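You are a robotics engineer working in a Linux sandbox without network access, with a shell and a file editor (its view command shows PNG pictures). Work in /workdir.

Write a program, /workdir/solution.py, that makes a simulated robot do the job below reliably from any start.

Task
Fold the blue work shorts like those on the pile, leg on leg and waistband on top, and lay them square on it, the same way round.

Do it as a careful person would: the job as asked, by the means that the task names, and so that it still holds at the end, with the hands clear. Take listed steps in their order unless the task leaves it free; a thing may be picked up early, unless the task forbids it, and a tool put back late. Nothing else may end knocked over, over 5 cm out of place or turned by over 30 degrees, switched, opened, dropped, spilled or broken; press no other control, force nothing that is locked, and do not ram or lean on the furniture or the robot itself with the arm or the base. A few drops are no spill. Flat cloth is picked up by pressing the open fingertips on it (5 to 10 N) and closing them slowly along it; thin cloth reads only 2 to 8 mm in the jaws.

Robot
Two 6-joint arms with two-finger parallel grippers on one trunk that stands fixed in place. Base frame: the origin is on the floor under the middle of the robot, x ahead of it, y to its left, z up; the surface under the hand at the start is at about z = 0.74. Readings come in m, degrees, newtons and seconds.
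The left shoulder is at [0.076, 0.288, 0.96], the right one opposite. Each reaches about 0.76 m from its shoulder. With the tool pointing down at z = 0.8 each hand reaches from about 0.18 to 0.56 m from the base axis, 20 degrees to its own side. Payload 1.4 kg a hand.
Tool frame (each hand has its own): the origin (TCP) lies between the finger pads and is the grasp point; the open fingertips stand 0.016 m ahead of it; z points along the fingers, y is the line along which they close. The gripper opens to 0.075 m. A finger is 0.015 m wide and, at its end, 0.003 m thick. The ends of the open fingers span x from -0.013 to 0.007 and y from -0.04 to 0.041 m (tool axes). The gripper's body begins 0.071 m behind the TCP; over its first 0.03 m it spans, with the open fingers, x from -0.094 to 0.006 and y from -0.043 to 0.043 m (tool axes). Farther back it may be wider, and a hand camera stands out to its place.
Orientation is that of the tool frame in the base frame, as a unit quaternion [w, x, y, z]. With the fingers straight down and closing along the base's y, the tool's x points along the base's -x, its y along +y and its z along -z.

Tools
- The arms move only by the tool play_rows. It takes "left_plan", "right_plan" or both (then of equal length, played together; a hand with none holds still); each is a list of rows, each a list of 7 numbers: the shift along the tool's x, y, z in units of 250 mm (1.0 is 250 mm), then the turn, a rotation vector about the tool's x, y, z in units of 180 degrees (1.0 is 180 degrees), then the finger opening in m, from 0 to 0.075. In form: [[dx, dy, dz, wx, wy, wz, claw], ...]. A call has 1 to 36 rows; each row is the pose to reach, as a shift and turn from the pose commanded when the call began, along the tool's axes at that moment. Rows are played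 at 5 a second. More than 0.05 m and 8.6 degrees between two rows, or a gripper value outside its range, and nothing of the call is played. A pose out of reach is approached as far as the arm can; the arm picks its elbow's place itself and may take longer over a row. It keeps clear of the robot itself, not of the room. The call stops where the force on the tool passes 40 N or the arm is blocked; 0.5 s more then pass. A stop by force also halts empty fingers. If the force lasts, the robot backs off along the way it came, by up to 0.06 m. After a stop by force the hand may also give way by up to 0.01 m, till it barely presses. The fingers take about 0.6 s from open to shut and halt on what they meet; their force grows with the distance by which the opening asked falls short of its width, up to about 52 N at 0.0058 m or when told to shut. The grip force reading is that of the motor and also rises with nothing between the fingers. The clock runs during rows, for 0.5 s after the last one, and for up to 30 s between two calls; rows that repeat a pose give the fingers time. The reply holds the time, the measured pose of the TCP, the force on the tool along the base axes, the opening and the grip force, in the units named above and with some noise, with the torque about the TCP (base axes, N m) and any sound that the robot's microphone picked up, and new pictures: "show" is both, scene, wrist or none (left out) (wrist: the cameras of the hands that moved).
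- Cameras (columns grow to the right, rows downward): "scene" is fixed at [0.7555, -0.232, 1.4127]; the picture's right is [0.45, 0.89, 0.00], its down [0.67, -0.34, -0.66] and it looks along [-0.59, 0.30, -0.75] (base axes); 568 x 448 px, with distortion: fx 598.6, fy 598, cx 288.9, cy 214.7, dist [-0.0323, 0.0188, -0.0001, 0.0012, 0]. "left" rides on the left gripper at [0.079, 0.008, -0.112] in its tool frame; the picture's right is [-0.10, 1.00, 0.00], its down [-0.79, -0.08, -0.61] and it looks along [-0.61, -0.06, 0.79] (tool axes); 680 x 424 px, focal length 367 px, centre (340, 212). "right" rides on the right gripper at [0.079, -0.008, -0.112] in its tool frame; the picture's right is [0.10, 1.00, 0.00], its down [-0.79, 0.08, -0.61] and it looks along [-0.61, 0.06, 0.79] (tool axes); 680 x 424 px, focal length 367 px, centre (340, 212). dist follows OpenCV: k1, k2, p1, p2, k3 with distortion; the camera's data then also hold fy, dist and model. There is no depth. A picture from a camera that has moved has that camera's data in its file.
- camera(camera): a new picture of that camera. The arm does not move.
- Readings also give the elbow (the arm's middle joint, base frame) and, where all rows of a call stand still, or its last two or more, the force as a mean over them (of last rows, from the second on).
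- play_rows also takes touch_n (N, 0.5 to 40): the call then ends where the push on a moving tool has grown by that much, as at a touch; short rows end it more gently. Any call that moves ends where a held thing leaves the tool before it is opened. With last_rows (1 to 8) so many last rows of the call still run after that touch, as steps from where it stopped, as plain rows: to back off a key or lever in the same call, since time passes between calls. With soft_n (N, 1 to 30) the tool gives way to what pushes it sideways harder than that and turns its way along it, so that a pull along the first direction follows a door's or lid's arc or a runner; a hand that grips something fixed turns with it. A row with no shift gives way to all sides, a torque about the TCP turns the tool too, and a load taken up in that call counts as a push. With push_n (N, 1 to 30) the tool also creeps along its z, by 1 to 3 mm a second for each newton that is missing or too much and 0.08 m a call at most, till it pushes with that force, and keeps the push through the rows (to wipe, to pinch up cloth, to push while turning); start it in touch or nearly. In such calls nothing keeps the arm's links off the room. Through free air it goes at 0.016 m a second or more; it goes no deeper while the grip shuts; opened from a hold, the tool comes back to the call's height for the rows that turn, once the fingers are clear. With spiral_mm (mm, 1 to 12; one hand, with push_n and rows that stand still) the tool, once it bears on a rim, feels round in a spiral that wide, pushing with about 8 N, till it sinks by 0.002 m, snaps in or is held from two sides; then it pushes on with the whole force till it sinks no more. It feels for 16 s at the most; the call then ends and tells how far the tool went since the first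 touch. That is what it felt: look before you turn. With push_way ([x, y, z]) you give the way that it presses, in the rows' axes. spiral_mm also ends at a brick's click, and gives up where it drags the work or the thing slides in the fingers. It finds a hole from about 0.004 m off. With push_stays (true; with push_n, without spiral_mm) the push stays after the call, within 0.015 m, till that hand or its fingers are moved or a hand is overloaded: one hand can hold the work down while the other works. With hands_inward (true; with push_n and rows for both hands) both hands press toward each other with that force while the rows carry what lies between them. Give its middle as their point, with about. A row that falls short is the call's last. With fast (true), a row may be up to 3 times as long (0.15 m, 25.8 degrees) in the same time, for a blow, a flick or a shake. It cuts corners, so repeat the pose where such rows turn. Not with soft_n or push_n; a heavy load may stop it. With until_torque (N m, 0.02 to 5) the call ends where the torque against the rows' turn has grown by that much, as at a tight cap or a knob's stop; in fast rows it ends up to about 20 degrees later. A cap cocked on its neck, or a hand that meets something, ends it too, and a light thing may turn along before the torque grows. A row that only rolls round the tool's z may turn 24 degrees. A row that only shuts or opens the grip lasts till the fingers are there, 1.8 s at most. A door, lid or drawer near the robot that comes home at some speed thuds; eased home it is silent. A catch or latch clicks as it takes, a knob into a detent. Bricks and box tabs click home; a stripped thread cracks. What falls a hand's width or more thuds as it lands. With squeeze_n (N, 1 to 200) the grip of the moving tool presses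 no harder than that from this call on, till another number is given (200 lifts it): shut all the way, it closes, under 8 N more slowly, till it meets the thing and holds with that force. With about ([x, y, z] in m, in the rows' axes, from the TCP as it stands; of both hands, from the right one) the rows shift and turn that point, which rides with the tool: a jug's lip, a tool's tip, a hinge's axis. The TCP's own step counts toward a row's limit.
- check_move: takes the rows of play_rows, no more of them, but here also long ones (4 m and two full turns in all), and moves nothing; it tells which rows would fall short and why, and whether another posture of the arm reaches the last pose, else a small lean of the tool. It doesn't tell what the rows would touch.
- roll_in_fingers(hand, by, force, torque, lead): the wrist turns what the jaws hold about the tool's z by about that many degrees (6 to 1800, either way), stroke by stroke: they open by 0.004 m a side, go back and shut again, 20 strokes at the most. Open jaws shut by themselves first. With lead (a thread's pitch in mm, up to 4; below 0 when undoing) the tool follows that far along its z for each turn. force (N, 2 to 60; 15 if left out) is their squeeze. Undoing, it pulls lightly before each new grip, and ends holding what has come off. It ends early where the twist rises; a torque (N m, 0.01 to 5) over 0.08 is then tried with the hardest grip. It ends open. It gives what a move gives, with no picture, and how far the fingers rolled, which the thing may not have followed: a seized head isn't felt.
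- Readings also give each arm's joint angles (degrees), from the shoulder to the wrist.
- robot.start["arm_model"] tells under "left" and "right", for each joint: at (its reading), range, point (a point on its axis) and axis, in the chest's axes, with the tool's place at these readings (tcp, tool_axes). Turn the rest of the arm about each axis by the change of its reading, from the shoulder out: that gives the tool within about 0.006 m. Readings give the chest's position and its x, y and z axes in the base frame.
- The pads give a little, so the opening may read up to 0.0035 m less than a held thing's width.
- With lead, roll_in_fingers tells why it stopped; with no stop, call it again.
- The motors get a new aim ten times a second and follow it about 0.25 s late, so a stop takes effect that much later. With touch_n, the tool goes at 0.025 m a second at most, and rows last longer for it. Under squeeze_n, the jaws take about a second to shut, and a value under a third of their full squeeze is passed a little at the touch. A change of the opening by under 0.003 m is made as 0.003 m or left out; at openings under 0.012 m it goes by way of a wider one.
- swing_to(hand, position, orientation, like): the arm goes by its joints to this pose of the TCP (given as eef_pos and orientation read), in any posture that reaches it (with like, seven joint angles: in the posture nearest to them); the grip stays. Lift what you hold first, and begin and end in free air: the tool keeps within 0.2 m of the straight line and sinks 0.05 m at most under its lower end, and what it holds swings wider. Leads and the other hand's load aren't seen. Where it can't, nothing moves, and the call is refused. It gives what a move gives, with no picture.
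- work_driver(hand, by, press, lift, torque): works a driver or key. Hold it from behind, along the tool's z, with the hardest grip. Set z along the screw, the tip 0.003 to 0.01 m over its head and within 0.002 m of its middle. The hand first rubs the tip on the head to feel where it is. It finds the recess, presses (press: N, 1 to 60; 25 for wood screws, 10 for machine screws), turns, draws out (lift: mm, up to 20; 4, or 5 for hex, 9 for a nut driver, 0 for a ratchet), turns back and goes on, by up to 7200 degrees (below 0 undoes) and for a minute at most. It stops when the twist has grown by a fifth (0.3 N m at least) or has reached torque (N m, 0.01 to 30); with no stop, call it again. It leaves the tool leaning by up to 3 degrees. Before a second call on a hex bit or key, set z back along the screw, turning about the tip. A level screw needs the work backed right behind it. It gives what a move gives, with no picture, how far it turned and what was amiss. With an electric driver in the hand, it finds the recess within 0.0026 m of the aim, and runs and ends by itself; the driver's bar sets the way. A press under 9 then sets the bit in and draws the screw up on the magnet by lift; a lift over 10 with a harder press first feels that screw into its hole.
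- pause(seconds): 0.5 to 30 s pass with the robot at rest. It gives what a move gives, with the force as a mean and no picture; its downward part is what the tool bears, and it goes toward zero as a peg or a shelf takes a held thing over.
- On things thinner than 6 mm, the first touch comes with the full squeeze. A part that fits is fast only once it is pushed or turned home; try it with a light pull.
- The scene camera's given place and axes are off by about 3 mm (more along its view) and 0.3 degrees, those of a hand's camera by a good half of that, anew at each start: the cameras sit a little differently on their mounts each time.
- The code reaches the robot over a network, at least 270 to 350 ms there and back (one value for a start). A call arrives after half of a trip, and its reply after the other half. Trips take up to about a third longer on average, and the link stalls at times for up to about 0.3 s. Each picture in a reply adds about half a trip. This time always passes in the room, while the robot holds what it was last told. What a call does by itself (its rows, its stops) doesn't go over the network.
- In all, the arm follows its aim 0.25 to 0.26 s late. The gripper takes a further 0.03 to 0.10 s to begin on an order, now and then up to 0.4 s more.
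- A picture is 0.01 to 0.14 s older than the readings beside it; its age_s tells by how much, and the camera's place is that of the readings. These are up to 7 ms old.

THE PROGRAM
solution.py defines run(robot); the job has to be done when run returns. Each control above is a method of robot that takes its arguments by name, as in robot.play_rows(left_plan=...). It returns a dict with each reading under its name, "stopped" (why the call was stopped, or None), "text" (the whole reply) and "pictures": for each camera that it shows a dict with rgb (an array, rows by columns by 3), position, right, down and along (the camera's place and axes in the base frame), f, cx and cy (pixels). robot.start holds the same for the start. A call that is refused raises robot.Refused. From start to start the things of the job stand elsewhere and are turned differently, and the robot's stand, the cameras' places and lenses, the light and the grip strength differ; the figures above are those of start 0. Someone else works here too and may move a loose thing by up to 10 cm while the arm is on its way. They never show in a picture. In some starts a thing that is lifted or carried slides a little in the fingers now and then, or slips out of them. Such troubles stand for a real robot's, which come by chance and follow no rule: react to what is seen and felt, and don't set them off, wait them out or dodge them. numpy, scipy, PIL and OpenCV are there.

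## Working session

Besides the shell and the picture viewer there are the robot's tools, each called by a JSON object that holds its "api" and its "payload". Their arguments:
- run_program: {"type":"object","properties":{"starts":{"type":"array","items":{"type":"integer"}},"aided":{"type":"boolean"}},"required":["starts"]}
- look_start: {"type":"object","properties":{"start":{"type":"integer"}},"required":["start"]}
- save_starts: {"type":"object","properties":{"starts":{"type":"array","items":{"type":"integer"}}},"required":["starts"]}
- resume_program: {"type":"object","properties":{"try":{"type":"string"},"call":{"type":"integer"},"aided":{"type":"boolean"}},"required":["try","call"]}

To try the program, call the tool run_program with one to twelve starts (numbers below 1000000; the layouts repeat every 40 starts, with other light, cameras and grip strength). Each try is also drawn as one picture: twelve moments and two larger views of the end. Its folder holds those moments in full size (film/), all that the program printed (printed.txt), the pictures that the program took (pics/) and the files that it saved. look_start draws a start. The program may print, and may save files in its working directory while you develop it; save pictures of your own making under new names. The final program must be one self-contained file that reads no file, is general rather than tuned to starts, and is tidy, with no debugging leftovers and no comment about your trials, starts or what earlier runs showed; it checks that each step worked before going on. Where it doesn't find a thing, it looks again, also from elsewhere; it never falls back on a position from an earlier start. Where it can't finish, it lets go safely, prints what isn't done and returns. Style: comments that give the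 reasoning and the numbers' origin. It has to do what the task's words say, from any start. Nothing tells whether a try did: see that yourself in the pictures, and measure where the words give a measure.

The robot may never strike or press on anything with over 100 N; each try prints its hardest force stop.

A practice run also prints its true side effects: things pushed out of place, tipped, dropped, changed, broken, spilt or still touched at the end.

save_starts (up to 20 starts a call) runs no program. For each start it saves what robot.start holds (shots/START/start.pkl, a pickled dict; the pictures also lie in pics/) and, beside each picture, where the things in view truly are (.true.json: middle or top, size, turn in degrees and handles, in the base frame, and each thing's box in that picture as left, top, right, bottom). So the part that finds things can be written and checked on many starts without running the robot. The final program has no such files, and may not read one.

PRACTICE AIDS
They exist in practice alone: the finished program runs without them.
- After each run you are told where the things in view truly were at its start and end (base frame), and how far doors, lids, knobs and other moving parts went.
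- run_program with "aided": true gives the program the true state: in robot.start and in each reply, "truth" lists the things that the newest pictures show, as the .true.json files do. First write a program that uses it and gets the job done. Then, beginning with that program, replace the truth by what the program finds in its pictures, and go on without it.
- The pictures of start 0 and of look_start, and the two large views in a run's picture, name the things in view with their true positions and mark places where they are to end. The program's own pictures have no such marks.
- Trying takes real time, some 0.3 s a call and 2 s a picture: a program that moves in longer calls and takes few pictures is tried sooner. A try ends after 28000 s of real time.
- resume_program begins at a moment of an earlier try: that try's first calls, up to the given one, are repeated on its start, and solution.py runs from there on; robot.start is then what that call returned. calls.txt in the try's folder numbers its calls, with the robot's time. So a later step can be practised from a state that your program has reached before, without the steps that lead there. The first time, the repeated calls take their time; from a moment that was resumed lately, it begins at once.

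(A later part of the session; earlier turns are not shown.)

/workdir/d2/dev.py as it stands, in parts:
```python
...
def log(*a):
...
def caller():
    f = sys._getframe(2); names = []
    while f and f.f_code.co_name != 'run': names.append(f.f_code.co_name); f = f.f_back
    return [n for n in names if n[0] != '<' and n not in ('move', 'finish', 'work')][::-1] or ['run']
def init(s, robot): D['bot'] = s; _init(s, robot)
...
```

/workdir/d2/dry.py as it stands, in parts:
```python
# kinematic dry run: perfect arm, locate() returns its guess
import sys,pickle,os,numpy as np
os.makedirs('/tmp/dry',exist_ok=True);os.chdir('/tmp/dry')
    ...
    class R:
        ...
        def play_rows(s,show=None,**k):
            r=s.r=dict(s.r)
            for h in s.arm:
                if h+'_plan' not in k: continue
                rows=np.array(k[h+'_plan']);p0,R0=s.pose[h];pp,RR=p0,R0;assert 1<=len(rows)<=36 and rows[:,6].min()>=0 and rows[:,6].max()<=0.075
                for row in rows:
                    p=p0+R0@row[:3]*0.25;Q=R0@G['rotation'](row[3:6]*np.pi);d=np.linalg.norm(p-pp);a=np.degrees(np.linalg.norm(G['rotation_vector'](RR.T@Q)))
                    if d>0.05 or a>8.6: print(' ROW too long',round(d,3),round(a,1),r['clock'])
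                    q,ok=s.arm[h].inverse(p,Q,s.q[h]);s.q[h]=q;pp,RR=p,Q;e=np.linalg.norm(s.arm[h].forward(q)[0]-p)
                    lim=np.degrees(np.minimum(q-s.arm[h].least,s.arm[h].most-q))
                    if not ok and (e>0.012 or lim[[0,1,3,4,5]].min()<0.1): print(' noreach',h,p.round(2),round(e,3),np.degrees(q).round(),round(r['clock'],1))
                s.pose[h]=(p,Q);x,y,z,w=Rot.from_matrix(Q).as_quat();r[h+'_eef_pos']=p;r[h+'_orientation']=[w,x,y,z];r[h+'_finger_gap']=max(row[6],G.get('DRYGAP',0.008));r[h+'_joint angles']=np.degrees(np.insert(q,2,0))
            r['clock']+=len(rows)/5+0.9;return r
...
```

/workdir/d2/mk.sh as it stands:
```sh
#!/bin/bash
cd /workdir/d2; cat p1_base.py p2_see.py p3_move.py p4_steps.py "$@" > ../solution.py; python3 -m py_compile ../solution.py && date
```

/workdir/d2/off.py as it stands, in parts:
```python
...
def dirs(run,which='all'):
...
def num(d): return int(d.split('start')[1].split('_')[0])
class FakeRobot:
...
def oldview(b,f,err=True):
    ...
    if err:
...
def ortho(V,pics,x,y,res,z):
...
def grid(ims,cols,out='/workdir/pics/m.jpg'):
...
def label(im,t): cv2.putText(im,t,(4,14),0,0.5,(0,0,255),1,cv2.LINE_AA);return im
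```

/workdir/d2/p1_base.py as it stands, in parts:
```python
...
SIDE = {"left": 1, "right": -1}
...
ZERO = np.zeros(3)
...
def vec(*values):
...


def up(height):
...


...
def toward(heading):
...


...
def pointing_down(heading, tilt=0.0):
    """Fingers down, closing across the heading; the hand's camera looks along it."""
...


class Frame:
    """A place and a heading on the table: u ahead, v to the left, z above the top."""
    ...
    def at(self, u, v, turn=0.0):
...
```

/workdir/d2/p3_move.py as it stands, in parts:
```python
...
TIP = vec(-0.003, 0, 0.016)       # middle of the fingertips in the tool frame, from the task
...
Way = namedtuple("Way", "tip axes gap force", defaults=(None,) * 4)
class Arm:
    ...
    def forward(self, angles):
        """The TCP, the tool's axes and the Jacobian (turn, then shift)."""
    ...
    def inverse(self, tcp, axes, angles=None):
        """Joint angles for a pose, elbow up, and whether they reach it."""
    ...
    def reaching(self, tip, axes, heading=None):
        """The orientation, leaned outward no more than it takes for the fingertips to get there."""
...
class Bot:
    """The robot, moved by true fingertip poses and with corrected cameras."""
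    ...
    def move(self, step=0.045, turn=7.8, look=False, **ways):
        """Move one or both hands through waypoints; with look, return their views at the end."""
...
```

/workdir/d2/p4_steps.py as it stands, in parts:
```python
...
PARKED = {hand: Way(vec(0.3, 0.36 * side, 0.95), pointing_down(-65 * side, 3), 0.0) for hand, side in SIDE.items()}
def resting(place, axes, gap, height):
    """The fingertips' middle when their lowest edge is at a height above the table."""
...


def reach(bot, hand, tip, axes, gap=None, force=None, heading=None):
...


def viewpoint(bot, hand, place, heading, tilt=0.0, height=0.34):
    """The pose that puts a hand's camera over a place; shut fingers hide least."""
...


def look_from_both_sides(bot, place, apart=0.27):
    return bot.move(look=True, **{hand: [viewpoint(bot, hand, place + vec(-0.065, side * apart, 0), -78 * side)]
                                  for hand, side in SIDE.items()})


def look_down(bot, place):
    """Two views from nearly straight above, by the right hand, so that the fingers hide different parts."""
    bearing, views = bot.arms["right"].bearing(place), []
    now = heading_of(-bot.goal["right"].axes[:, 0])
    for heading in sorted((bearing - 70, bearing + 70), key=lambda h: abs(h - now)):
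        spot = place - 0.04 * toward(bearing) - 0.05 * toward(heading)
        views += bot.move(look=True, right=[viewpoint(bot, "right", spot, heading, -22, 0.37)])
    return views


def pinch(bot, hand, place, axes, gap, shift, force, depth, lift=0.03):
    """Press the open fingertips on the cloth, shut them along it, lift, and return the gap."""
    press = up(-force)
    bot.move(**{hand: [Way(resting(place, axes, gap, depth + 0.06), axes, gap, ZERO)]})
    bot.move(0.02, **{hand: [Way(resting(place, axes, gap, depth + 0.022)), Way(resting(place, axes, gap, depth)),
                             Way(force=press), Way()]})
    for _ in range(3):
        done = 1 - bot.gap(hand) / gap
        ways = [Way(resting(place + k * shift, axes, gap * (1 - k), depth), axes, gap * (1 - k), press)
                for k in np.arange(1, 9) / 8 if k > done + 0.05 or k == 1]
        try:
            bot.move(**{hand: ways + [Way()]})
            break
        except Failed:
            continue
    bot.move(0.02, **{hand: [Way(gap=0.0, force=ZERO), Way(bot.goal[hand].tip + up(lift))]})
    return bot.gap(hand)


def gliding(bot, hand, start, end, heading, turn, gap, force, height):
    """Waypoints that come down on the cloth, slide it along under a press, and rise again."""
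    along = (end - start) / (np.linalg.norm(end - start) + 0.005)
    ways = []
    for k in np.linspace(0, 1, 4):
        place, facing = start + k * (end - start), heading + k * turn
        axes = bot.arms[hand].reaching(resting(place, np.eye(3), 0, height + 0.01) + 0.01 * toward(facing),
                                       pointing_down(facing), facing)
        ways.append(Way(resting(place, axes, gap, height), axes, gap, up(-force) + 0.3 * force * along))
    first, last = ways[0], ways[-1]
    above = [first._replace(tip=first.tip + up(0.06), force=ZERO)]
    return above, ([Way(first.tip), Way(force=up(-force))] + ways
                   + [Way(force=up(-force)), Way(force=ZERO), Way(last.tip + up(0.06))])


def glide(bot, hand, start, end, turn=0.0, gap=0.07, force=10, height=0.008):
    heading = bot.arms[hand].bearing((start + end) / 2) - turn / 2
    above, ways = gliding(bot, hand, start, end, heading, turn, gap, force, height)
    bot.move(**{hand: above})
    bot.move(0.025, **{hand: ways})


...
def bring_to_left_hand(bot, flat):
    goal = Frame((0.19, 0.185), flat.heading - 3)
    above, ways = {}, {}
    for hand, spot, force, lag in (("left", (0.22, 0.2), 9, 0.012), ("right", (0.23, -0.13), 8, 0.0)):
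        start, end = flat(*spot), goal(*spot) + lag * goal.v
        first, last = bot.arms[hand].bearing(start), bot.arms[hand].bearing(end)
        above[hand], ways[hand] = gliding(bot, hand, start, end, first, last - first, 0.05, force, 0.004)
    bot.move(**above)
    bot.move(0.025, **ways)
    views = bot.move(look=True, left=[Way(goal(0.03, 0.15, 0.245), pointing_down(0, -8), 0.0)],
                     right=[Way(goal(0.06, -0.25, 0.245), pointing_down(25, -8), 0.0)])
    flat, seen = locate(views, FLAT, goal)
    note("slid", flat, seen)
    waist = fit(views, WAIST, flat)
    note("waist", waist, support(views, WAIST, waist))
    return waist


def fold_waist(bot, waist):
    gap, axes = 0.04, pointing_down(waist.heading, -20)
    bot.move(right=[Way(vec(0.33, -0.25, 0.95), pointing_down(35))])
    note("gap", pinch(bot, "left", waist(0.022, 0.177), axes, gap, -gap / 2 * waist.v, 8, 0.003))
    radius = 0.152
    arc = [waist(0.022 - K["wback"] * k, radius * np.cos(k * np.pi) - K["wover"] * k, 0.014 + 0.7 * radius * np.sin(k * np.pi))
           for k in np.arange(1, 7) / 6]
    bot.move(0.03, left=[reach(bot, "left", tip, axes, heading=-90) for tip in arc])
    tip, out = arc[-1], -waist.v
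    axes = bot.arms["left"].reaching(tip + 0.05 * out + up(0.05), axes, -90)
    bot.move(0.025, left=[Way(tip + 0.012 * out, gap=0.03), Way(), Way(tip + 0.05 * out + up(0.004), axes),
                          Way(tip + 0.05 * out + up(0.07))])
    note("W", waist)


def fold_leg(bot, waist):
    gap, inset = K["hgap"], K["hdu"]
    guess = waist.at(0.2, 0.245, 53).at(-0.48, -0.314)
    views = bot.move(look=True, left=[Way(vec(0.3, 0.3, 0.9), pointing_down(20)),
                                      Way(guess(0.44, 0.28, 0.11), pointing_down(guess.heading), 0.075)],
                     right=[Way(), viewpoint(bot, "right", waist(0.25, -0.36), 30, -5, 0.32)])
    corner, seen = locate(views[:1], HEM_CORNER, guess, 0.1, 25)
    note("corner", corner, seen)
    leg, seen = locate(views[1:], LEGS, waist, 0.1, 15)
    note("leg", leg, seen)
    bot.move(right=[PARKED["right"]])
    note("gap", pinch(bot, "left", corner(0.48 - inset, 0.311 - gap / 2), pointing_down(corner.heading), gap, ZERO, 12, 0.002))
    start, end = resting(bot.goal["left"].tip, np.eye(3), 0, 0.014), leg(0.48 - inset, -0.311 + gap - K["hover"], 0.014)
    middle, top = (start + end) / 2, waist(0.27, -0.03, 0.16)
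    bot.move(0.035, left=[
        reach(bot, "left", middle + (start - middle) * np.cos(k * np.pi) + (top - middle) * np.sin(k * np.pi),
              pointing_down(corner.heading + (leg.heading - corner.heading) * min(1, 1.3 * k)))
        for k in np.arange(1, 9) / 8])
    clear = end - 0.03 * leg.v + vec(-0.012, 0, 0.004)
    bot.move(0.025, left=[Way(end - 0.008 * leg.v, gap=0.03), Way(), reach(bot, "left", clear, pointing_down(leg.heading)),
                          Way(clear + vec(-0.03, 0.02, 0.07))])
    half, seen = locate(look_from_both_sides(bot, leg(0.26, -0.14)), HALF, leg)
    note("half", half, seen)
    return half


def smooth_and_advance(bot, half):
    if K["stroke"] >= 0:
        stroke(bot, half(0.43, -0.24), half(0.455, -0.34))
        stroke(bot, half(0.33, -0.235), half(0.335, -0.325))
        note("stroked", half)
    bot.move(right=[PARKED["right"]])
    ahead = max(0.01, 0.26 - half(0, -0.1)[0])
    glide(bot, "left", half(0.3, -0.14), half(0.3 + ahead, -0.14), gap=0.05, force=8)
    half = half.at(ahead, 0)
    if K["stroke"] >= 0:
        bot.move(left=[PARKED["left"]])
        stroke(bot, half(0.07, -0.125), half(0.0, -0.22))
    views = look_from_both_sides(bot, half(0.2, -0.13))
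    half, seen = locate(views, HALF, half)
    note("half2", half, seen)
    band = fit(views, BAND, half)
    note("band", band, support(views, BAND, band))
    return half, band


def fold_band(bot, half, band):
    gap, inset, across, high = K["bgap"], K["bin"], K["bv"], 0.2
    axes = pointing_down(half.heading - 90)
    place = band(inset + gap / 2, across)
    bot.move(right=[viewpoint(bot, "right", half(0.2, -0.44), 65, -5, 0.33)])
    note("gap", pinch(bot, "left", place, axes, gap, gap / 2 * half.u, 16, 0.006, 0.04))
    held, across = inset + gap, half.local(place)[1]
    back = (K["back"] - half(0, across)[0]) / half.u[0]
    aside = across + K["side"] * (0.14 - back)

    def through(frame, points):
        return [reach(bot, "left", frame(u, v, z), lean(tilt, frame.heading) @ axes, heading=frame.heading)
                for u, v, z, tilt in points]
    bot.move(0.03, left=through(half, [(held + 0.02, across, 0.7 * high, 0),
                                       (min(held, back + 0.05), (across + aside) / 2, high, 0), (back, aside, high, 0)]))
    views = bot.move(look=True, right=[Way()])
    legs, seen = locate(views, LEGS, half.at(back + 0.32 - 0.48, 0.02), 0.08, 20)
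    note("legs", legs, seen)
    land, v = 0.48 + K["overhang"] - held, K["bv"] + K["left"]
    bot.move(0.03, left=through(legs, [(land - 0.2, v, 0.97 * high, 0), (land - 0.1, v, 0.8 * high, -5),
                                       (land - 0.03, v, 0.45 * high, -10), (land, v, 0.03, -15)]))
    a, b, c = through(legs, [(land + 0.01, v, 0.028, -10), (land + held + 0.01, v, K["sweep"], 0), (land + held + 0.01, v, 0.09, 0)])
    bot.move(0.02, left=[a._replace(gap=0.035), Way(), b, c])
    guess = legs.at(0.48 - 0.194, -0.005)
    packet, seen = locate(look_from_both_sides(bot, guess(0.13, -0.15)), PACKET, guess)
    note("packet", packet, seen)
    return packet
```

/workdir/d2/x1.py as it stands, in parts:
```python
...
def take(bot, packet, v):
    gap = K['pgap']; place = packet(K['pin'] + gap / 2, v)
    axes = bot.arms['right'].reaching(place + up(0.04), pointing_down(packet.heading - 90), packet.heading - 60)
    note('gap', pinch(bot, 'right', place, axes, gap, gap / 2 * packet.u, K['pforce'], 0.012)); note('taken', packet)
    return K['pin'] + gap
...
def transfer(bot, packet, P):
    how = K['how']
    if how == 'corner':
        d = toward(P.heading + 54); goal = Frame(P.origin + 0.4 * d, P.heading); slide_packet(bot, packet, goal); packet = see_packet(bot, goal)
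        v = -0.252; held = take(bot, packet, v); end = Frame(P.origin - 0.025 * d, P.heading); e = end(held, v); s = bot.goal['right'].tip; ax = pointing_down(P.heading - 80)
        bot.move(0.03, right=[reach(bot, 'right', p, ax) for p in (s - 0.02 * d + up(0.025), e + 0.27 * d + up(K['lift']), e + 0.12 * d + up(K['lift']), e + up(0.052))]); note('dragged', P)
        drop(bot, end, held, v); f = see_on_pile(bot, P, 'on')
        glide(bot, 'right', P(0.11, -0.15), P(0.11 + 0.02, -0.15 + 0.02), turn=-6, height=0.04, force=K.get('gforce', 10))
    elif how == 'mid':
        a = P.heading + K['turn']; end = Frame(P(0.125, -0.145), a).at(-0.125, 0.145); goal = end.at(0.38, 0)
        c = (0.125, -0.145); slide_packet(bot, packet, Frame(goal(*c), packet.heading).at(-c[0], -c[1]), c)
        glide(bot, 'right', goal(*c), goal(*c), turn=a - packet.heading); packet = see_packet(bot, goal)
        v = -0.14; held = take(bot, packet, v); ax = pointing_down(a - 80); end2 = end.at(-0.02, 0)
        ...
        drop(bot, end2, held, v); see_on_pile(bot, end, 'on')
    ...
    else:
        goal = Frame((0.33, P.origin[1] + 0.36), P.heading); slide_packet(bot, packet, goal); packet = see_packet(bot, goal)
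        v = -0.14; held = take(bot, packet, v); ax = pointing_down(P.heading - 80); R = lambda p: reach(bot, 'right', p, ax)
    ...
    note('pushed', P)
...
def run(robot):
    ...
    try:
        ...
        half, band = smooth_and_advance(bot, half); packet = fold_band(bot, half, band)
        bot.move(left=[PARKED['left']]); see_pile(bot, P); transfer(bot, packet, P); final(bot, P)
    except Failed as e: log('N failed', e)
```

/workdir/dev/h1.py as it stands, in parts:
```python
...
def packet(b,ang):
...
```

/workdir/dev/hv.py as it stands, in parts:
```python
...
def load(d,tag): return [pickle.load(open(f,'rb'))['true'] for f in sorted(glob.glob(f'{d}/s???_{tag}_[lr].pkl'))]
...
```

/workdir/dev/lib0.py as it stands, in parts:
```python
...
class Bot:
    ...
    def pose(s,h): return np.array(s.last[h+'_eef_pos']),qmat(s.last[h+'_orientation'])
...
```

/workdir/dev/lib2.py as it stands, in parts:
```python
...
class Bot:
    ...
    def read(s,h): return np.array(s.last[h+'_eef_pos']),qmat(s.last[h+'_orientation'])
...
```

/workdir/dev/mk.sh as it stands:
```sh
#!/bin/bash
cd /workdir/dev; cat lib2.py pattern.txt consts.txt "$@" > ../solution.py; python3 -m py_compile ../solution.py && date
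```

```bash
cd /workdir/d2 && python3 - <<'E'
s=open('p3_move.py').read()
s+='''
    def travel(self, look=False, **targets):
        """Go through free air with all joints turning evenly, which keeps every pose within reach."""
        ends, ways = {}, {}
        for hand, target in targets.items():
            goal = self.goal[hand]
            target = Way(*(old if new is None else new for old, new in zip(goal._replace(force=ZERO), target)))
            ends[hand] = [self.arms[hand].inverse(w.tip - w.axes @ TIP, w.axes)[0] for w in (goal, target)], target
        count = max(int(np.degrees(np.abs(b - a).max()) / 20) + 1 for (a, b), _ in ends.values())
        for hand, ((a, b), target) in ends.items():
            ways[hand] = []
            for k in np.arange(1, count) / count:
                tcp, axes, _ = self.arms[hand].forward(a + k * (b - a))
                gap = self.goal[hand].gap + k * (target.gap - self.goal[hand].gap)
                ways[hand].append(Way(tcp + axes @ TIP, axes, gap, ZERO))
            ways[hand].append(target)
        return self.move(look=look, **ways)
'''
open('p3_move.py','w').write(s)
s=open('p4_steps.py').read()
s=s.replace('''    return bot.move(look=True, **{hand: [viewpoint(bot, hand, place + vec(-0.065, side * apart, 0), -78 * side)]
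                                  for hand, side in SIDE.items()})''','''    return bot.travel(look=True, **{hand: viewpoint(bot, hand, place + vec(-0.065, side * apart, 0), -78 * side)
                                    for hand, side in SIDE.items()})''')
s=s.replace('bot.move(look=True, right=[viewpoint(bot, "right", spot, heading, -22, 0.37)])','bot.travel(look=True, right=viewpoint(bot, "right", spot, heading, -22, 0.36))')
s=s.replace('bot.move(**{hand: [Way(resting(place, axes, gap, depth + 0.06), axes, gap, ZERO)]})','bot.travel(**{hand: Way(resting(place, axes, gap, depth + 0.06), axes, gap)})')
s=s.replace('above = [first._replace(tip=first.tip + up(0.06), force=ZERO)]','above = first._replace(tip=first.tip + up(0.06), force=ZERO)')
s=s.replace('bot.move(**{hand: above})','bot.travel(**{hand: above})').replace('bot.move(**above)','bot.travel(**above)')
s=s.replace('''bot.move(look=True, left=[Way(goal(0.03, 0.15, 0.245), pointing_down(0, -8), 0.0)],
                     right=[Way(goal(0.06, -0.25, 0.245), pointing_down(25, -8), 0.0)])''','''bot.travel(look=True, left=Way(goal(0.03, 0.15, 0.23), pointing_down(0, -6), 0.0),
                       right=Way(goal(0.06, -0.25, 0.23), pointing_down(25, -4), 0.0))''')
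s=s.replace('bot.move(right=[Way(vec(0.33, -0.25, 0.95), pointing_down(35))])','bot.travel(right=Way(vec(0.33, -0.25, 0.95), pointing_down(35)))')
s=s.replace('''    views = bot.move(look=True, left=[Way(vec(0.3, 0.3, 0.9), pointing_down(20)),
                                      Way(guess(0.44, 0.28, 0.11), pointing_down(guess.heading), 0.075)],
                     right=[Way(), viewpoint(bot, "right", waist(0.25, -0.36), 30, -5, 0.32)])''','''    views = bot.travel(look=True, left=Way(guess(0.44, 0.28, 0.13), pointing_down(guess.heading), 0.075),
                       right=viewpoint(bot, "right", waist(0.25, -0.36), 30, 0, 0.32))''')
s=s.replace('bot.move(right=[PARKED["right"]])','bot.travel(right=PARKED["right"])').replace('bot.move(left=[PARKED["left"]])','bot.travel(left=PARKED["left"])')
s=s.replace('bot.move(right=[viewpoint(bot, "right", half(0.2, -0.44), 65, -5, 0.33)])','bot.travel(right=viewpoint(bot, "right", half(0.2, -0.44), 65, -5, 0.33))')
s=s.replace("height + 0.01) + 0.01 * toward(facing)","height + 0.03) + 0.01 * toward(facing)")
open('p4_steps.py','w').write(s)
s=open('x1.py').read().replace("bot.move(left=[PARKED['left']])","bot.travel(left=PARKED['left'])");open('x1.py','w').write(s)
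s=open('dev.py').read().replace("('move', 'finish', 'work')","('move', 'travel', 'finish', 'work')");open('dev.py','w').write(s)
s=open('dry.py').read()
s=s.replace("pp,RR=p0,R0;assert","pp,RR=p0,R0;bad=[];zs=[p0[2]];assert").replace("print(' noreach',h,p.round(2),round(e,3),np.degrees(q).round(),round(r['clock'],1))","bad.append((round(e,3),p.round(2).tolist(),np.degrees(q).round().tolist()))\n                    zs.append(p[2])")
s=s.replace("                s.pose[h]=(p,Q);","                who=[f.function for f in inspect.stack()[1:9] if f.function not in('move','run','<module>')]\n                if bad: print(' noreach',h,len(bad),max(bad),who)\n                if 'travel' in who and min(zs)<min(zs[0],zs[-1])-0.01 and min(zs)<0.85: print(' dips',np.round([zs[0],min(zs),zs[-1]],3),who)\n                s.pose[h]=(p,Q);").replace("import sys,","import inspect,sys,")
open('dry.py','w').write(s)
E
./mk.sh dev.py x1.py; python3 dry.py 0,2,3,4,5,6,7,9,11,13 2>&1 | tail -50
```

```text
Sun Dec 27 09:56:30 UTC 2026
 noreach right 2 (np.float64(0.008), [0.22, -0.28, 1.0], [4.0, -8.0, 109.0, 85.0, 89.0, 4.0]) ['survey']
 noreach right 1 (np.float64(0.001), [0.24, -0.29, 1.0], [4.0, -4.0, 106.0, 85.0, 90.0, -3.0]) ['survey']
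 noreach right 1 (np.float64(0.0), [0.34, -0.57, 0.96], [-32.0, 38.0, 63.0, 85.0, 107.0, -47.0]) ['travel', 'look_down', 'see_pile']
 noreach right 2 (np.float64(0.001), [0.52, -0.26, 0.96], [16.0, 50.0, 42.0, 85.0, 110.0, -53.0]) ['travel', 'look_down', 'see_packet', 'transfer']
 noreach right 1 (np.float64(0.0), [0.34, -0.57, 0.96], [-32.0, 38.0, 63.0, 85.0, 107.0, -47.0]) ['travel', 'look_down', 'see_on_pile', 'transfer']
 noreach right 1 (np.float64(0.0), [0.34, -0.57, 0.96], [-32.0, 38.0, 63.0, 85.0, 107.0, -47.0]) ['travel', 'look_down', 'see_on_pile', 'final']
  clock 194 []
start 4
 noreach left 2 (np.float64(0.005), [0.22, 0.22, 1.0], [19.0, -5.0, 106.0, 85.0, 87.0, 19.0]) ['survey']
 noreach right 2 (np.float64(0.005), [0.22, -0.22, 1.0], [20.0, -5.0, 106.0, 85.0, 87.0, 20.0]) ['survey']
  clock 151 ['N failed [ 0.36 -0.12  0.78] is out of reach\n']
start 5
 noreach left 2 (np.float64(0.004), [0.22, 0.2, 1.0], [23.0, -4.0, 105.0, 85.0, 87.0, 23.0]) ['survey']
 noreach right 2 (np.float64(0.006), [0.22, -0.24, 1.0], [16.0, -6.0, 107.0, 85.0, 88.0, 16.0]) ['survey']
 noreach right 1 (np.float64(0.0), [0.24, -0.24, 1.0], [15.0, -2.0, 104.0, 85.0, 89.0, 7.0]) ['survey']
 noreach right 2 (np.float64(0.001), [0.35, -0.51, 0.96], [-48.0, 33.0, 71.0, 85.0, 74.0, 47.0]) ['travel', 'look_down', 'see_pile']
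 noreach right 2 (np.float64(0.001), [0.35, -0.51, 0.96], [-48.0, 33.0, 71.0, 85.0, 74.0, 47.0]) ['travel', 'look_down', 'see_on_pile', 'final']
  clock 202 []
start 6
 noreach left 2 (np.float64(0.006), [0.22, 0.23, 1.0], [16.0, -6.0, 107.0, 85.0, 88.0, 16.0]) ['survey']
 noreach right 2 (np.float64(0.004), [0.22, -0.21, 1.0], [23.0, -4.0, 105.0, 85.0, 87.0, 23.0]) ['survey']
 noreach left 1 (np.float64(0.0), [0.24, 0.24, 1.0], [15.0, -2.0, 104.0, 85.0, 89.0, 8.0]) ['survey']
 noreach right 2 (np.float64(0.001), [0.34, -0.49, 0.97], [-20.0, 28.0, 79.0, 85.0, 107.0, -51.0]) ['travel', 'look_down', 'see_pile']
 noreach right 2 (np.float64(0.001), [0.34, -0.49, 0.97], [-20.0, 28.0, 79.0, 85.0, 107.0, -51.0]) ['travel', 'look_down', 'see_on_pile', 'transfer']
 noreach right 2 (np.float64(0.001), [0.34, -0.49, 0.97], [-20.0, 28.0, 79.0, 85.0, 107.0, -51.0]) ['travel', 'look_down', 'see_on_pile', 'final']
  clock 192 []
start 7
 noreach left 2 (np.float64(0.005), [0.22, 0.22, 1.0], [19.0, -5.0, 107.0, 85.0, 87.0, 19.0]) ['survey']
 noreach right 2 (np.float64(0.004), [0.22, -0.22, 1.0], [20.0, -5.0, 106.0, 85.0, 87.0, 20.0]) ['survey']
 noreach right 2 (np.float64(0.031), [0.6, -0.27, 0.83], [1.0, 69.0, 35.0, 69.0, 93.0, 45.0]) ['travel', 'pinch', 'take', 'transfer']
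 noreach right 6 (np.float64(0.049), [0.59, -0.26, 0.73], [3.0, 82.0, 35.0, 64.0, 95.0, 46.0]) ['pinch', 'take', 'transfer']
 noreach right 5 (np.float64(0.087), [0.61, -0.25, 0.8], [3.0, 77.0, 35.0, 71.0, 93.0, 46.0]) ['pinch', 'take', 'transfer']
 noreach right 1 (np.float64(0.023), [0.6, -0.26, 0.81], [2.0, 71.0, 35.0, 64.0, 91.0, 40.0]) ['transfer']
  clock 199 []
start 9
 noreach left 2 (np.float64(0.005), [0.22, 0.22, 1.0], [19.0, -5.0, 106.0, 85.0, 87.0, 19.0]) ['survey']
 noreach right 2 (np.float64(0.005), [0.22, -0.22, 1.0], [20.0, -5.0, 106.0, 85.0, 87.0, 20.0]) ['survey']
  clock 196 []
start 11
 noreach left 2 (np.float64(0.006), [0.22, 0.25, 1.0], [14.0, -6.0, 108.0, 85.0, 88.0, 14.0]) ['survey']
 noreach right 2 (np.float64(0.003), [0.22, -0.19, 1.0], [25.0, -3.0, 104.0, 85.0, 87.0, 25.0]) ['survey']
 noreach left 1 (np.float64(0.0), [0.24, 0.25, 1.0], [13.0, -3.0, 105.0, 85.0, 89.0, 5.0]) ['survey']
  clock 177 []
start 13
 noreach left 2 (np.float64(0.004), [0.22, 0.21, 1.0], [22.0, -4.0, 106.0, 85.0, 87.0, 22.0]) ['survey']
 noreach right 2 (np.float64(0.005), [0.22, -0.23, 1.0], [17.0, -6.0, 107.0, 85.0, 88.0, 16.0]) ['survey']
 noreach right 3 (np.float64(0.001), [0.35, -0.47, 0.96], [-17.0, 29.0, 78.0, 85.0, 107.0, -51.0]) ['travel', 'look_down', 'see_pile']
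 noreach right 3 (np.float64(0.001), [0.35, -0.47, 0.96], [-17.0, 29.0, 78.0, 85.0, 107.0, -51.0]) ['travel', 'look_down', 'see_on_pile', 'transfer']
 noreach right 3 (np.float64(0.001), [0.35, -0.47, 0.96], [-17.0, 29.0, 78.0, 85.0, 107.0, -51.0]) ['travel', 'look_down', 'see_on_pile', 'final']
  clock 193 []
```

```bash
cd /workdir/d2 && python3 - <<'E'
s=open('x1.py').read()
s=s.replace("reaching(place + up(0.04), pointing_down(packet.heading - 90), packet.heading - 60)","reaching(place + gap / 2 * packet.u + up(0.05), pointing_down(packet.heading - 85), packet.heading - 60)")
s=s.replace("goal = end.at(0.38, 0)","goal = end.at(0.36, 0)").replace("turn=45","turn=75").replace("Frame((0.33, P.origin[1] + 0.36), P.heading)","Frame((0.4, P.origin[1] + 0.34), P.heading)")
open('x1.py','w').write(s)
s=open('dry.py').read().replace("if not ok and (e>0.012 or lim[[0,1,3,4,5]].min()<0.1)","if not ok and (e>0.009 or lim[5]<0.1)");open('dry.py','w').write(s)
E
./mk.sh dev.py x1.py; python3 dry.py 0,2,3,4,5,6,7,9,11,13 2>&1 | tail -50
```

```text
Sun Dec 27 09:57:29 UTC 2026
start 0
  clock 196 []
start 2
  clock 201 []
start 3
  clock 194 []
start 4
  clock 196 []
start 5
  clock 202 []
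start 6
  clock 192 []
start 7
  clock 201 []
start 9
  clock 195 []
start 11
  clock 178 []
start 13
  clock 193 []
```

{"api": "run_program", "payload": {"starts": [0,2,3,4,5,6,7,9,11,13], "aided": true}}

```text
start 0: the program ran to its end; ended at 205 s after 62 calls; force stops 0; side effects: none; picture: runs/013_start0/film.png
truly, at the start (base frame, m): blue work shorts middle [0.476, -0.05, 0.743], its own corners (two of the hem, then the upper outer ends) [[0.735, -0.35, 0.746], [0.691, 0.283, 0.746], [0.221, 0.131, 0.747], [0.249, -0.261, 0.751]], the middle of its top edge [0.235, -0.067, 0.742], 100% lying open; folded blue shorts middle [0.446, -0.565, 0.764], turned -101.0 degrees; folded blue shorts middle [0.431, -0.554, 0.748], turned -104.0 degrees
truly, at the end (base frame, m): blue work shorts middle [0.476, -0.513, 0.783], its own corners (two of the hem, then the upper outer ends) [[0.566, -0.551, 0.773], [0.577, -0.652, 0.763], [0.627, -0.524, 0.745], [0.596, -0.583, 0.783]], the middle of its top edge [0.604, -0.394, 0.774], 27% lying open; folded blue shorts middle [0.446, -0.565, 0.764], turned -101.0 degrees; folded blue shorts middle [0.431, -0.554, 0.748], turned -104.0 degrees

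start 2: the program ran to its end; ended at 220 s after 64 calls; force stops 0; side effects: none; picture: runs/013_start2/film.png
truly, at the start (base frame, m): blue work shorts middle [0.426, 0.0, 0.743], its own corners (two of the hem, then the upper outer ends) [[0.685, -0.3, 0.746], [0.641, 0.333, 0.746], [0.171, 0.181, 0.747], [0.199, -0.211, 0.751]], the middle of its top edge [0.185, -0.017, 0.742], 100% lying open; folded blue shorts middle [0.376, -0.523, 0.764], turned -94.0 degrees; folded blue shorts middle [0.356, -0.518, 0.748], turned -97.0 degrees
truly, at the end (base frame, m): blue work shorts middle [0.368, -0.485, 0.784], its own corners (two of the hem, then the upper outer ends) [[0.569, -0.437, 0.742], [0.543, -0.474, 0.785], [0.48, -0.439, 0.784], [0.469, -0.515, 0.787]], the middle of its top edge [0.375, -0.353, 0.81], 28% lying open; folded blue shorts middle [0.376, -0.523, 0.764], turned -94.0 degrees; folded blue shorts middle [0.356, -0.518, 0.748], turned -97.0 degrees

start 3: the program ran to its end; ended at 204 s after 62 calls; force stops 0; side effects: none; picture: runs/013_start3/film.png
truly, at the start (base frame, m): blue work shorts middle [0.426, -0.1, 0.743], its own corners (two of the hem, then the upper outer ends) [[0.685, -0.4, 0.746], [0.641, 0.233, 0.746], [0.171, 0.081, 0.747], [0.199, -0.311, 0.751]], the middle of its top edge [0.185, -0.117, 0.742], 100% lying open; folded blue shorts middle [0.398, -0.614, 0.764], turned -81.0 degrees; folded blue shorts middle [0.381, -0.613, 0.748], turned -84.0 degrees
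truly, at the end (base frame, m): blue work shorts middle [0.394, -0.587, 0.783], its own corners (two of the hem, then the upper outer ends) [[0.508, -0.75, 0.758], [0.51, -0.746, 0.786], [0.529, -0.607, 0.779], [0.508, -0.639, 0.79]], the middle of its top edge [0.498, -0.449, 0.8], 28% lying open; folded blue shorts middle [0.398, -0.614, 0.764], turned -81.0 degrees; folded blue shorts middle [0.381, -0.613, 0.748], turned -84.0 degrees

start 4: the program ran to its end; ended at 212 s after 63 calls; force stops 0; side effects: none; picture: runs/013_start4/film.png
truly, at the start (base frame, m): blue work shorts middle [0.426, 0.0, 0.743], its own corners (two of the hem, then the upper outer ends) [[0.685, -0.3, 0.746], [0.641, 0.333, 0.746], [0.171, 0.181, 0.747], [0.199, -0.211, 0.751]], the middle of its top edge [0.185, -0.017, 0.742], 100% lying open; folded blue shorts middle [0.372, -0.513, 0.764], turned -93.0 degrees; folded blue shorts middle [0.351, -0.509, 0.748], turned -96.0 degrees
truly, at the end (base frame, m): blue work shorts middle [0.382, -0.485, 0.79], its own corners (two of the hem, then the upper outer ends) [[0.499, -0.543, 0.776], [0.501, -0.601, 0.776], [0.485, -0.556, 0.782], [0.463, -0.558, 0.83]], the middle of its top edge [0.505, -0.383, 0.79], 23% lying open; folded blue shorts middle [0.372, -0.513, 0.764], turned -93.0 degrees; folded blue shorts middle [0.351, -0.509, 0.748], turned -96.0 degrees

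start 5: the program ran to its end; ended at 220 s after 65 calls; force stops 0; side effects: none; picture: runs/013_start5/film.png
truly, at the start (base frame, m): blue work shorts middle [0.426, -0.05, 0.743], its own corners (two of the hem, then the upper outer ends) [[0.685, -0.35, 0.746], [0.641, 0.283, 0.746], [0.171, 0.131, 0.747], [0.199, -0.261, 0.751]], the middle of its top edge [0.185, -0.067, 0.742], 100% lying open; folded blue shorts middle [0.382, -0.572, 0.764], turned -75.0 degrees; folded blue shorts middle [0.363, -0.568, 0.748], turned -77.0 degrees
truly, at the end (base frame, m): blue work shorts middle [0.354, -0.528, 0.783], its own corners (two of the hem, then the upper outer ends) [[0.529, -0.424, 0.742], [0.459, -0.451, 0.797], [0.413, -0.42, 0.786], [0.446, -0.474, 0.786]], the middle of its top edge [0.286, -0.404, 0.799], 28% lying open; folded blue shorts middle [0.382, -0.572, 0.764], turned -75.0 degrees; folded blue shorts middle [0.363, -0.568, 0.748], turned -77.0 degrees

start 6: the program ran to its end; ended at 212 s after 62 calls; force stops 0; side effects: none; picture: runs/013_start6/film.png
truly, at the start (base frame, m): blue work shorts middle [0.426, 0.0, 0.743], its own corners (two of the hem, then the upper outer ends) [[0.685, -0.3, 0.746], [0.641, 0.333, 0.746], [0.171, 0.181, 0.747], [0.199, -0.211, 0.751]], the middle of its top edge [0.185, -0.017, 0.742], 100% lying open; folded blue shorts middle [0.388, -0.521, 0.764], turned -95.0 degrees; folded blue shorts middle [0.369, -0.514, 0.748], turned -98.0 degrees
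truly, at the end (base frame, m): blue work shorts middle [0.364, -0.465, 0.781], its own corners (two of the hem, then the upper outer ends) [[0.478, -0.634, 0.774], [0.467, -0.612, 0.806], [0.499, -0.493, 0.774], [0.492, -0.502, 0.793]], the middle of its top edge [0.472, -0.319, 0.765], 29% lying open; folded blue shorts middle [0.388, -0.521, 0.764], turned -95.0 degrees; folded blue shorts middle [0.369, -0.514, 0.748], turned -98.0 degrees

start 7: the program ran to its end; ended at 210 s after 64 calls; force stops 0; side effects: none; picture: runs/013_start7/film.png
truly, at the start (base frame, m): blue work shorts middle [0.426, 0.0, 0.743], its own corners (two of the hem, then the upper outer ends) [[0.685, -0.3, 0.746], [0.641, 0.333, 0.746], [0.171, 0.181, 0.747], [0.199, -0.211, 0.751]], the middle of its top edge [0.185, -0.017, 0.742], 100% lying open; folded blue shorts middle [0.412, -0.501, 0.764], turned -89.0 degrees; folded blue shorts middle [0.392, -0.504, 0.748], turned -91.0 degrees
truly, at the end (base frame, m): blue work shorts middle [0.392, -0.41, 0.778], its own corners (two of the hem, then the upper outer ends) [[0.565, -0.319, 0.747], [0.56, -0.31, 0.77], [0.449, -0.294, 0.749], [0.484, -0.362, 0.788]], the middle of its top edge [0.318, -0.285, 0.784], 27% lying open; folded blue shorts middle [0.412, -0.501, 0.764], turned -89.0 degrees; folded blue shorts middle [0.392, -0.504, 0.748], turned -91.0 degrees

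start 9: the program ran to its end; ended at 206 s after 63 calls; force stops 0; side effects: none; picture: runs/013_start9/film.png
truly, at the start (base frame, m): blue work shorts middle [0.426, 0.0, 0.743], its own corners (two of the hem, then the upper outer ends) [[0.685, -0.3, 0.746], [0.641, 0.333, 0.746], [0.171, 0.181, 0.747], [0.199, -0.211, 0.751]], the middle of its top edge [0.185, -0.017, 0.742], 100% lying open; folded blue shorts middle [0.402, -0.512, 0.764], turned -90.0 degrees; folded blue shorts middle [0.382, -0.513, 0.748], turned -93.0 degrees
truly, at the end (base frame, m): blue work shorts middle [0.414, -0.468, 0.793], its own corners (two of the hem, then the upper outer ends) [[0.499, -0.42, 0.774], [0.512, -0.456, 0.773], [0.537, -0.506, 0.81], [0.504, -0.526, 0.838]], the middle of its top edge [0.51, -0.345, 0.79], 20% lying open; folded blue shorts middle [0.402, -0.512, 0.764], turned -90.0 degrees; folded blue shorts middle [0.382, -0.513, 0.748], turned -93.0 degrees

start 11: the program ran to its end; ended at 188 s after 57 calls; force stops 0; side effects: none; picture: runs/013_start11/film.png
truly, at the start (base frame, m): blue work shorts middle [0.426, 0.05, 0.743], its own corners (two of the hem, then the upper outer ends) [[0.685, -0.25, 0.746], [0.641, 0.383, 0.746], [0.171, 0.231, 0.747], [0.199, -0.161, 0.751]], the middle of its top edge [0.185, 0.033, 0.742], 100% lying open; folded blue shorts middle [0.333, -0.494, 0.764], turned -89.0 degrees; folded blue shorts middle [0.313, -0.497, 0.748], turned -92.0 degrees
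truly, at the end (base frame, m): blue work shorts middle [0.324, -0.46, 0.786], its own corners (two of the hem, then the upper outer ends) [[0.479, -0.329, 0.773], [0.477, -0.344, 0.792], [0.376, -0.351, 0.791], [0.429, -0.453, 0.798]], the middle of its top edge [0.277, -0.353, 0.808], 26% lying open; folded blue shorts middle [0.333, -0.494, 0.764], turned -89.0 degrees; folded blue shorts middle [0.313, -0.497, 0.748], turned -92.0 degrees

start 13: the program ran to its end; ended at 204 s after 62 calls; force stops 0; side effects: none; picture: runs/013_start13/film.png
truly, at the start (base frame, m): blue work shorts middle [0.426, 0.0, 0.743], its own corners (two of the hem, then the upper outer ends) [[0.685, -0.3, 0.746], [0.641, 0.333, 0.746], [0.171, 0.181, 0.747], [0.199, -0.211, 0.751]], the middle of its top edge [0.185, -0.017, 0.742], 100% lying open; folded blue shorts middle [0.4, -0.506, 0.764], turned -89.0 degrees; folded blue shorts middle [0.38, -0.509, 0.748], turned -92.0 degrees
truly, at the end (base frame, m): blue work shorts middle [0.374, -0.46, 0.782], its own corners (two of the hem, then the upper outer ends) [[0.516, -0.603, 0.772], [0.5, -0.603, 0.801], [0.506, -0.477, 0.784], [0.495, -0.494, 0.804]], the middle of its top edge [0.461, -0.31, 0.803], 29% lying open; folded blue shorts middle [0.4, -0.506, 0.764], turned -89.0 degrees; folded blue shorts middle [0.38, -0.509, 0.748], turned -92.0 degrees
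```

```bash
cd /workdir/d2; cat > lg.sh <<'E'
#!/bin/bash
# lg.sh RUN regex [starts]
for d in $(ls -d /workdir/runs/$1_* | sort -t t -k3 -n); do s=${d##*start}; if [ -n "$3" ] && ! [[ ",$3," == *",$s,"* ]]; then continue; fi
echo "== $s gaps$(grep '^N gap' $d/log.txt | cut -c6- | tr -d '\n')"; grep -E "^N ($2)|STOP|failed" $d/log.txt | sed 's/^N //' | cut -c1-170; done
E
chmod +x lg.sh; ./lg.sh 013 'half |stroked|half2|packet'
cat > ov.py <<'E'
# ov.py RUN starts cols x0,x1,y0,y1,res,z tag[:i-j]...   (pile-relative y if y0,y1 given with P prefix)
from off import *
a=sys.argv[4];rel=a[0]=='P';a=list(map(float,a.lstrip('P').split(',')));ims=[]
exec(open('/workdir/dev/piles.txt').read())
for d in dirs(sys.argv[1],sys.argv[2]):
    b=Bot(FakeRobot(num(d)));x,y=np.array(a[0:2]),np.array(a[2:4])
    if rel:
        l=[l for l in open(d+'/log.txt') if l.startswith('N pile ')][-1].split('(')[1].split(')')[0].split();c=Frame((float(l[0])/1000,float(l[1])/1000),float(l[2]))(0.127,-0.15);x=x+c[0];y=y+c[1]
    for t in sys.argv[5:]:
        tag,*sl=t.split(':');fs=sorted(glob.glob(f'{d}/s???_{tag}_[lr].pkl'))
        if sl: fs=fs[slice(*[int(v) if v else None for v in sl])]
        if not fs: ims.append(np.zeros((10,10,3),np.uint8));continue
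        im=ortho([oldview(b,f) for f in fs],[pickle.load(open(f,'rb'))['rgb'] for f in fs],x,y,a[4],a[5]);ims.append(label(im,f'{num(d)} {t}'))
grid(ims,int(sys.argv[3]))
E
ls ../runs/013_start0/*.pkl | xargs -n1 basename | tr '\n' ' '; python3 ov.py 013 all 5 0.17,0.8,-0.2,0.25,0.0014,0.01 smoothandadvance
```

```text
== 0 gaps 4.6 2.1 8.4 2.1
half (185 162 5.3) 0.9 HR(474 -322 3) HL(477 -256 19) WL(14 -183 34) WR(5 -191 8) N(10 -0 11) top 44
stroked (185 162 5.3) HR(479 -376 2) HL(486 -366 20) WL(36 -198 33) WR(24 -201 8) N(46 -17 17) top 33
half2 (188 67 11.9) 0.86 HR(476 -320 2) HL(482 -309 20) WL(13 -196 33) WR(2 -199 8) N(2 -14 18) top 33
packet (320 117 14.6) 0.8 HR(184 -323 2) HL(189 -308 22) WL(276 -176 3) WR(268 -173 25) N(266 7 22) top 35
== 2 gaps 4.9 3.5 8.7 7.8
half (180 163 4.5) 0.86 HR(471 -319 3) HL(471 -280 24) WL(8 -183 34) WR(-1 -192 8) N(-0 -2 12) top 34
stroked (180 163 4.5) HR(477 -480 2) HL(482 -456 26) WL(53 -240 30) WR(44 -240 8) N(100 -60 14) top 30
half2 (267 60 -3.3) 0.66 HR(466 -318 2) HL(468 -292 26) WL(5 -192 32) WR(-2 -198 8) N(-7 -11 14) top 32
packet (353 92 -8.4) 0.53 HR(225 -306 2) HL(224 -277 27) WL(237 -182 32) WR(122 -185 37) N(112 -54 52) top 54
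== 3 gaps 5.0 3.6 7.3 12.0
half (195 176 1.6) 0.89 HR(470 -320 3) HL(469 -269 31) WL(23 -189 27) WR(11 -199 8) N(7 -7 10) top 31
stroked (195 176 1.6) HR(471 -320 3) HL(477 -305 22) WL(23 -189 27) WR(11 -199 8) N(7 -7 11) top 29
half2 (192 139 6.3) 0.93 HR(477 -318 3) HL(482 -299 26) WL(15 -192 28) WR(5 -197 8) N(8 -9 14) top 28
packet (324 184 1.2) 0.65 HR(219 -314 3) HL(222 -295 25) WL(249 -160 30) WR(134 -171 29) N(167 -10 71) top 71
== 4 gaps 4.3 3.2 10.5 9.5
half (193 174 2.3) 1.0 HR(481 -316 3) HL(473 -280 35) WL(17 -179 33) WR(6 -195 9) N(6 -4 7) top 35
stroked (193 174 2.3) HR(490 -414 2) HL(485 -401 30) WL(53 -203 32) WR(40 -211 9) N(78 -25 10) top 32
half2 (226 78 2.6) 0.84 HR(483 -311 3) HL(475 -299 30) WL(16 -184 32) WR(5 -198 9) N(2 -7 10) top 32
packet (319 107 1.9) 0.58 HR(220 -307 3) HL(212 -287 33) WL(238 -175 35) WR(120 -182 29) N(128 -32 59) top 61
== 5 gaps 8.2 3.9 8.6 7.8
STOP fold_leg/pinch a move was stopped: stopped in row 3 (left hand): the held thing left the tool; the commanded pose is now the measured one []
half (205 175 2.5) 1.0 HR(476 -325 3) HL(465 -276 31) WL(12 -178 29) WR(3 -202 9) N(7 -8 5) top 31
stroked (205 175 2.5) HR(480 -498 3) HL(479 -453 32) WL(67 -237 28) WR(52 -255 9) N(112 -70 5) top 32
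half2 (277 53 -3.0) 0.58 HR(466 -332 4) HL(457 -287 32) WL(7 -179 28) WR(-0 -202 9) N(3 -10 4) top 32
packet (438 93 -15.2) 0.53 HR(215 -311 4) HL(202 -265 32) WL(153 -163 51) WR(129 -187 33) N(120 -29 46) top 66
== 6 gaps 7.6 5.3 7.3 6.9
half (201 171 3.3) 1.0 HR(476 -323 3) HL(466 -267 30) WL(17 -181 33) WR(1 -191 9) N(9 0 9) top 33
stroked (201 171 3.3) HR(484 -428 2) HL(481 -398 34) WL(55 -215 31) WR(38 -214 9) N(83 -30 13) top 34
half2 (233 77 3.2) 0.79 HR(476 -320 3) HL(470 -288 34) WL(15 -192 31) WR(-1 -195 8) N(4 -7 14) top 34
packet (318 105 6.3) 0.6 HR(200 -326 4) HL(196 -287 34) WL(232 -167 55) WR(132 -174 29) N(119 -15 44) top 58
== 7 gaps 4.6 3.2 7.8 1.9
half (183 164 3.3) 0.92 HR(473 -316 3) HL(461 -265 30) WL(9 -187 32) WR(0 -198 8) N(-3 -5 8) top 32
stroked (183 164 3.3) HR(473 -320 2) HL(470 -307 24) WL(9 -189 31) WR(-1 -198 8) N(-1 -6 11) top 31
half2 (218 145 4.5) 0.93 HR(475 -313 3) HL(472 -299 24) WL(-0 -194 27) WR(-3 -198 7) N(-5 -8 13) top 27
packet (323 177 3.5) 0.65 HR(221 -305 3) HL(216 -292 24) WL(239 -174 18) WR(224 -178 36) N(226 3 25) top 42
== 9 gaps 6.1 3.8 10.9 8.6
half (188 161 4.1) 1.0 HR(477 -315 3) HL(471 -276 31) WL(12 -174 34) WR(2 -192 9) N(5 0 8) top 34
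stroked (188 161 4.1) HR(481 -455 2) HL(478 -433 34) WL(56 -219 33) WR(42 -228 8) N(94 -44 11) top 34
half2 (248 68 -1.6) 0.74 HR(478 -311 3) HL(470 -289 34) WL(11 -182 33) WR(2 -196 8) N(-2 -5 12) top 34
packet (336 94 -3.5) 0.58 HR(223 -305 3) HL(215 -278 34) WL(242 -170 36) WR(124 -183 28) N(115 -38 50) top 52
== 11 gaps 6.9 5.7 9.0 13.5
half (193 171 1.9) 0.99 HR(477 -320 3) HL(468 -281 36) WL(7 -183 25) WR(3 -199 9) N(3 -4 6) top 36
half2 (237 177 0.6) 1.0 HR(476 -318 3) HL(467 -285 37) WL(9 -184 24) WR(6 -200 9) N(3 -6 5) top 37
packet (328 200 0.3) 0.67 HR(229 -310 3) HL(218 -283 36) WL(243 -168 28) WR(226 -184 38) N(230 -3 29) top 45
== 13 gaps 6.1 4.7 10.8 6.5
half (193 178 1.8) 0.99 HR(473 -322 3) HL(464 -271 32) WL(12 -179 32) WR(3 -193 9) N(5 -0 7) top 32
stroked (193 178 1.8) HR(479 -466 3) HL(481 -428 34) WL(57 -230 31) WR(44 -234 9) N(96 -51 10) top 34
half2 (255 72 -3.5) 0.67 HR(472 -321 4) HL(466 -283 34) WL(10 -186 31) WR(1 -198 8) N(-1 -8 11) top 34
packet (348 114 -10.0) 0.62 HR(217 -314 3) HL(209 -268 33) WL(245 -158 32) WR(128 -174 27) N(118 -27 54) top 56
s000_survey_l.pkl s001_survey_r.pkl s002_survey_s.pkl s003_survey_l.pkl s004_survey_r.pkl s005_survey_l.pkl s006_survey_r.pkl s007_survey_l.pkl s008_survey_r.pkl s009_bringtolefthand_l.pkl s010_bringtolefthand_r.pkl s011_foldleg_l.pkl s012_foldleg_r.pkl s013_foldleg_l.pkl s014_foldleg_r.pkl s015_smoothandadvance_l.pkl s016_smoothandadvance_r.pkl s017_foldband_r.pkl s018_foldband_l.pkl s019_foldband_r.pkl s020_seepile_r.pkl s021_seepile_r.pkl s022_transfer_r.pkl s023_transfer_r.pkl s024_transfer_r.pkl s025_transfer_r.pkl s026_final_r.pkl s027_final_r.pkl 
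```

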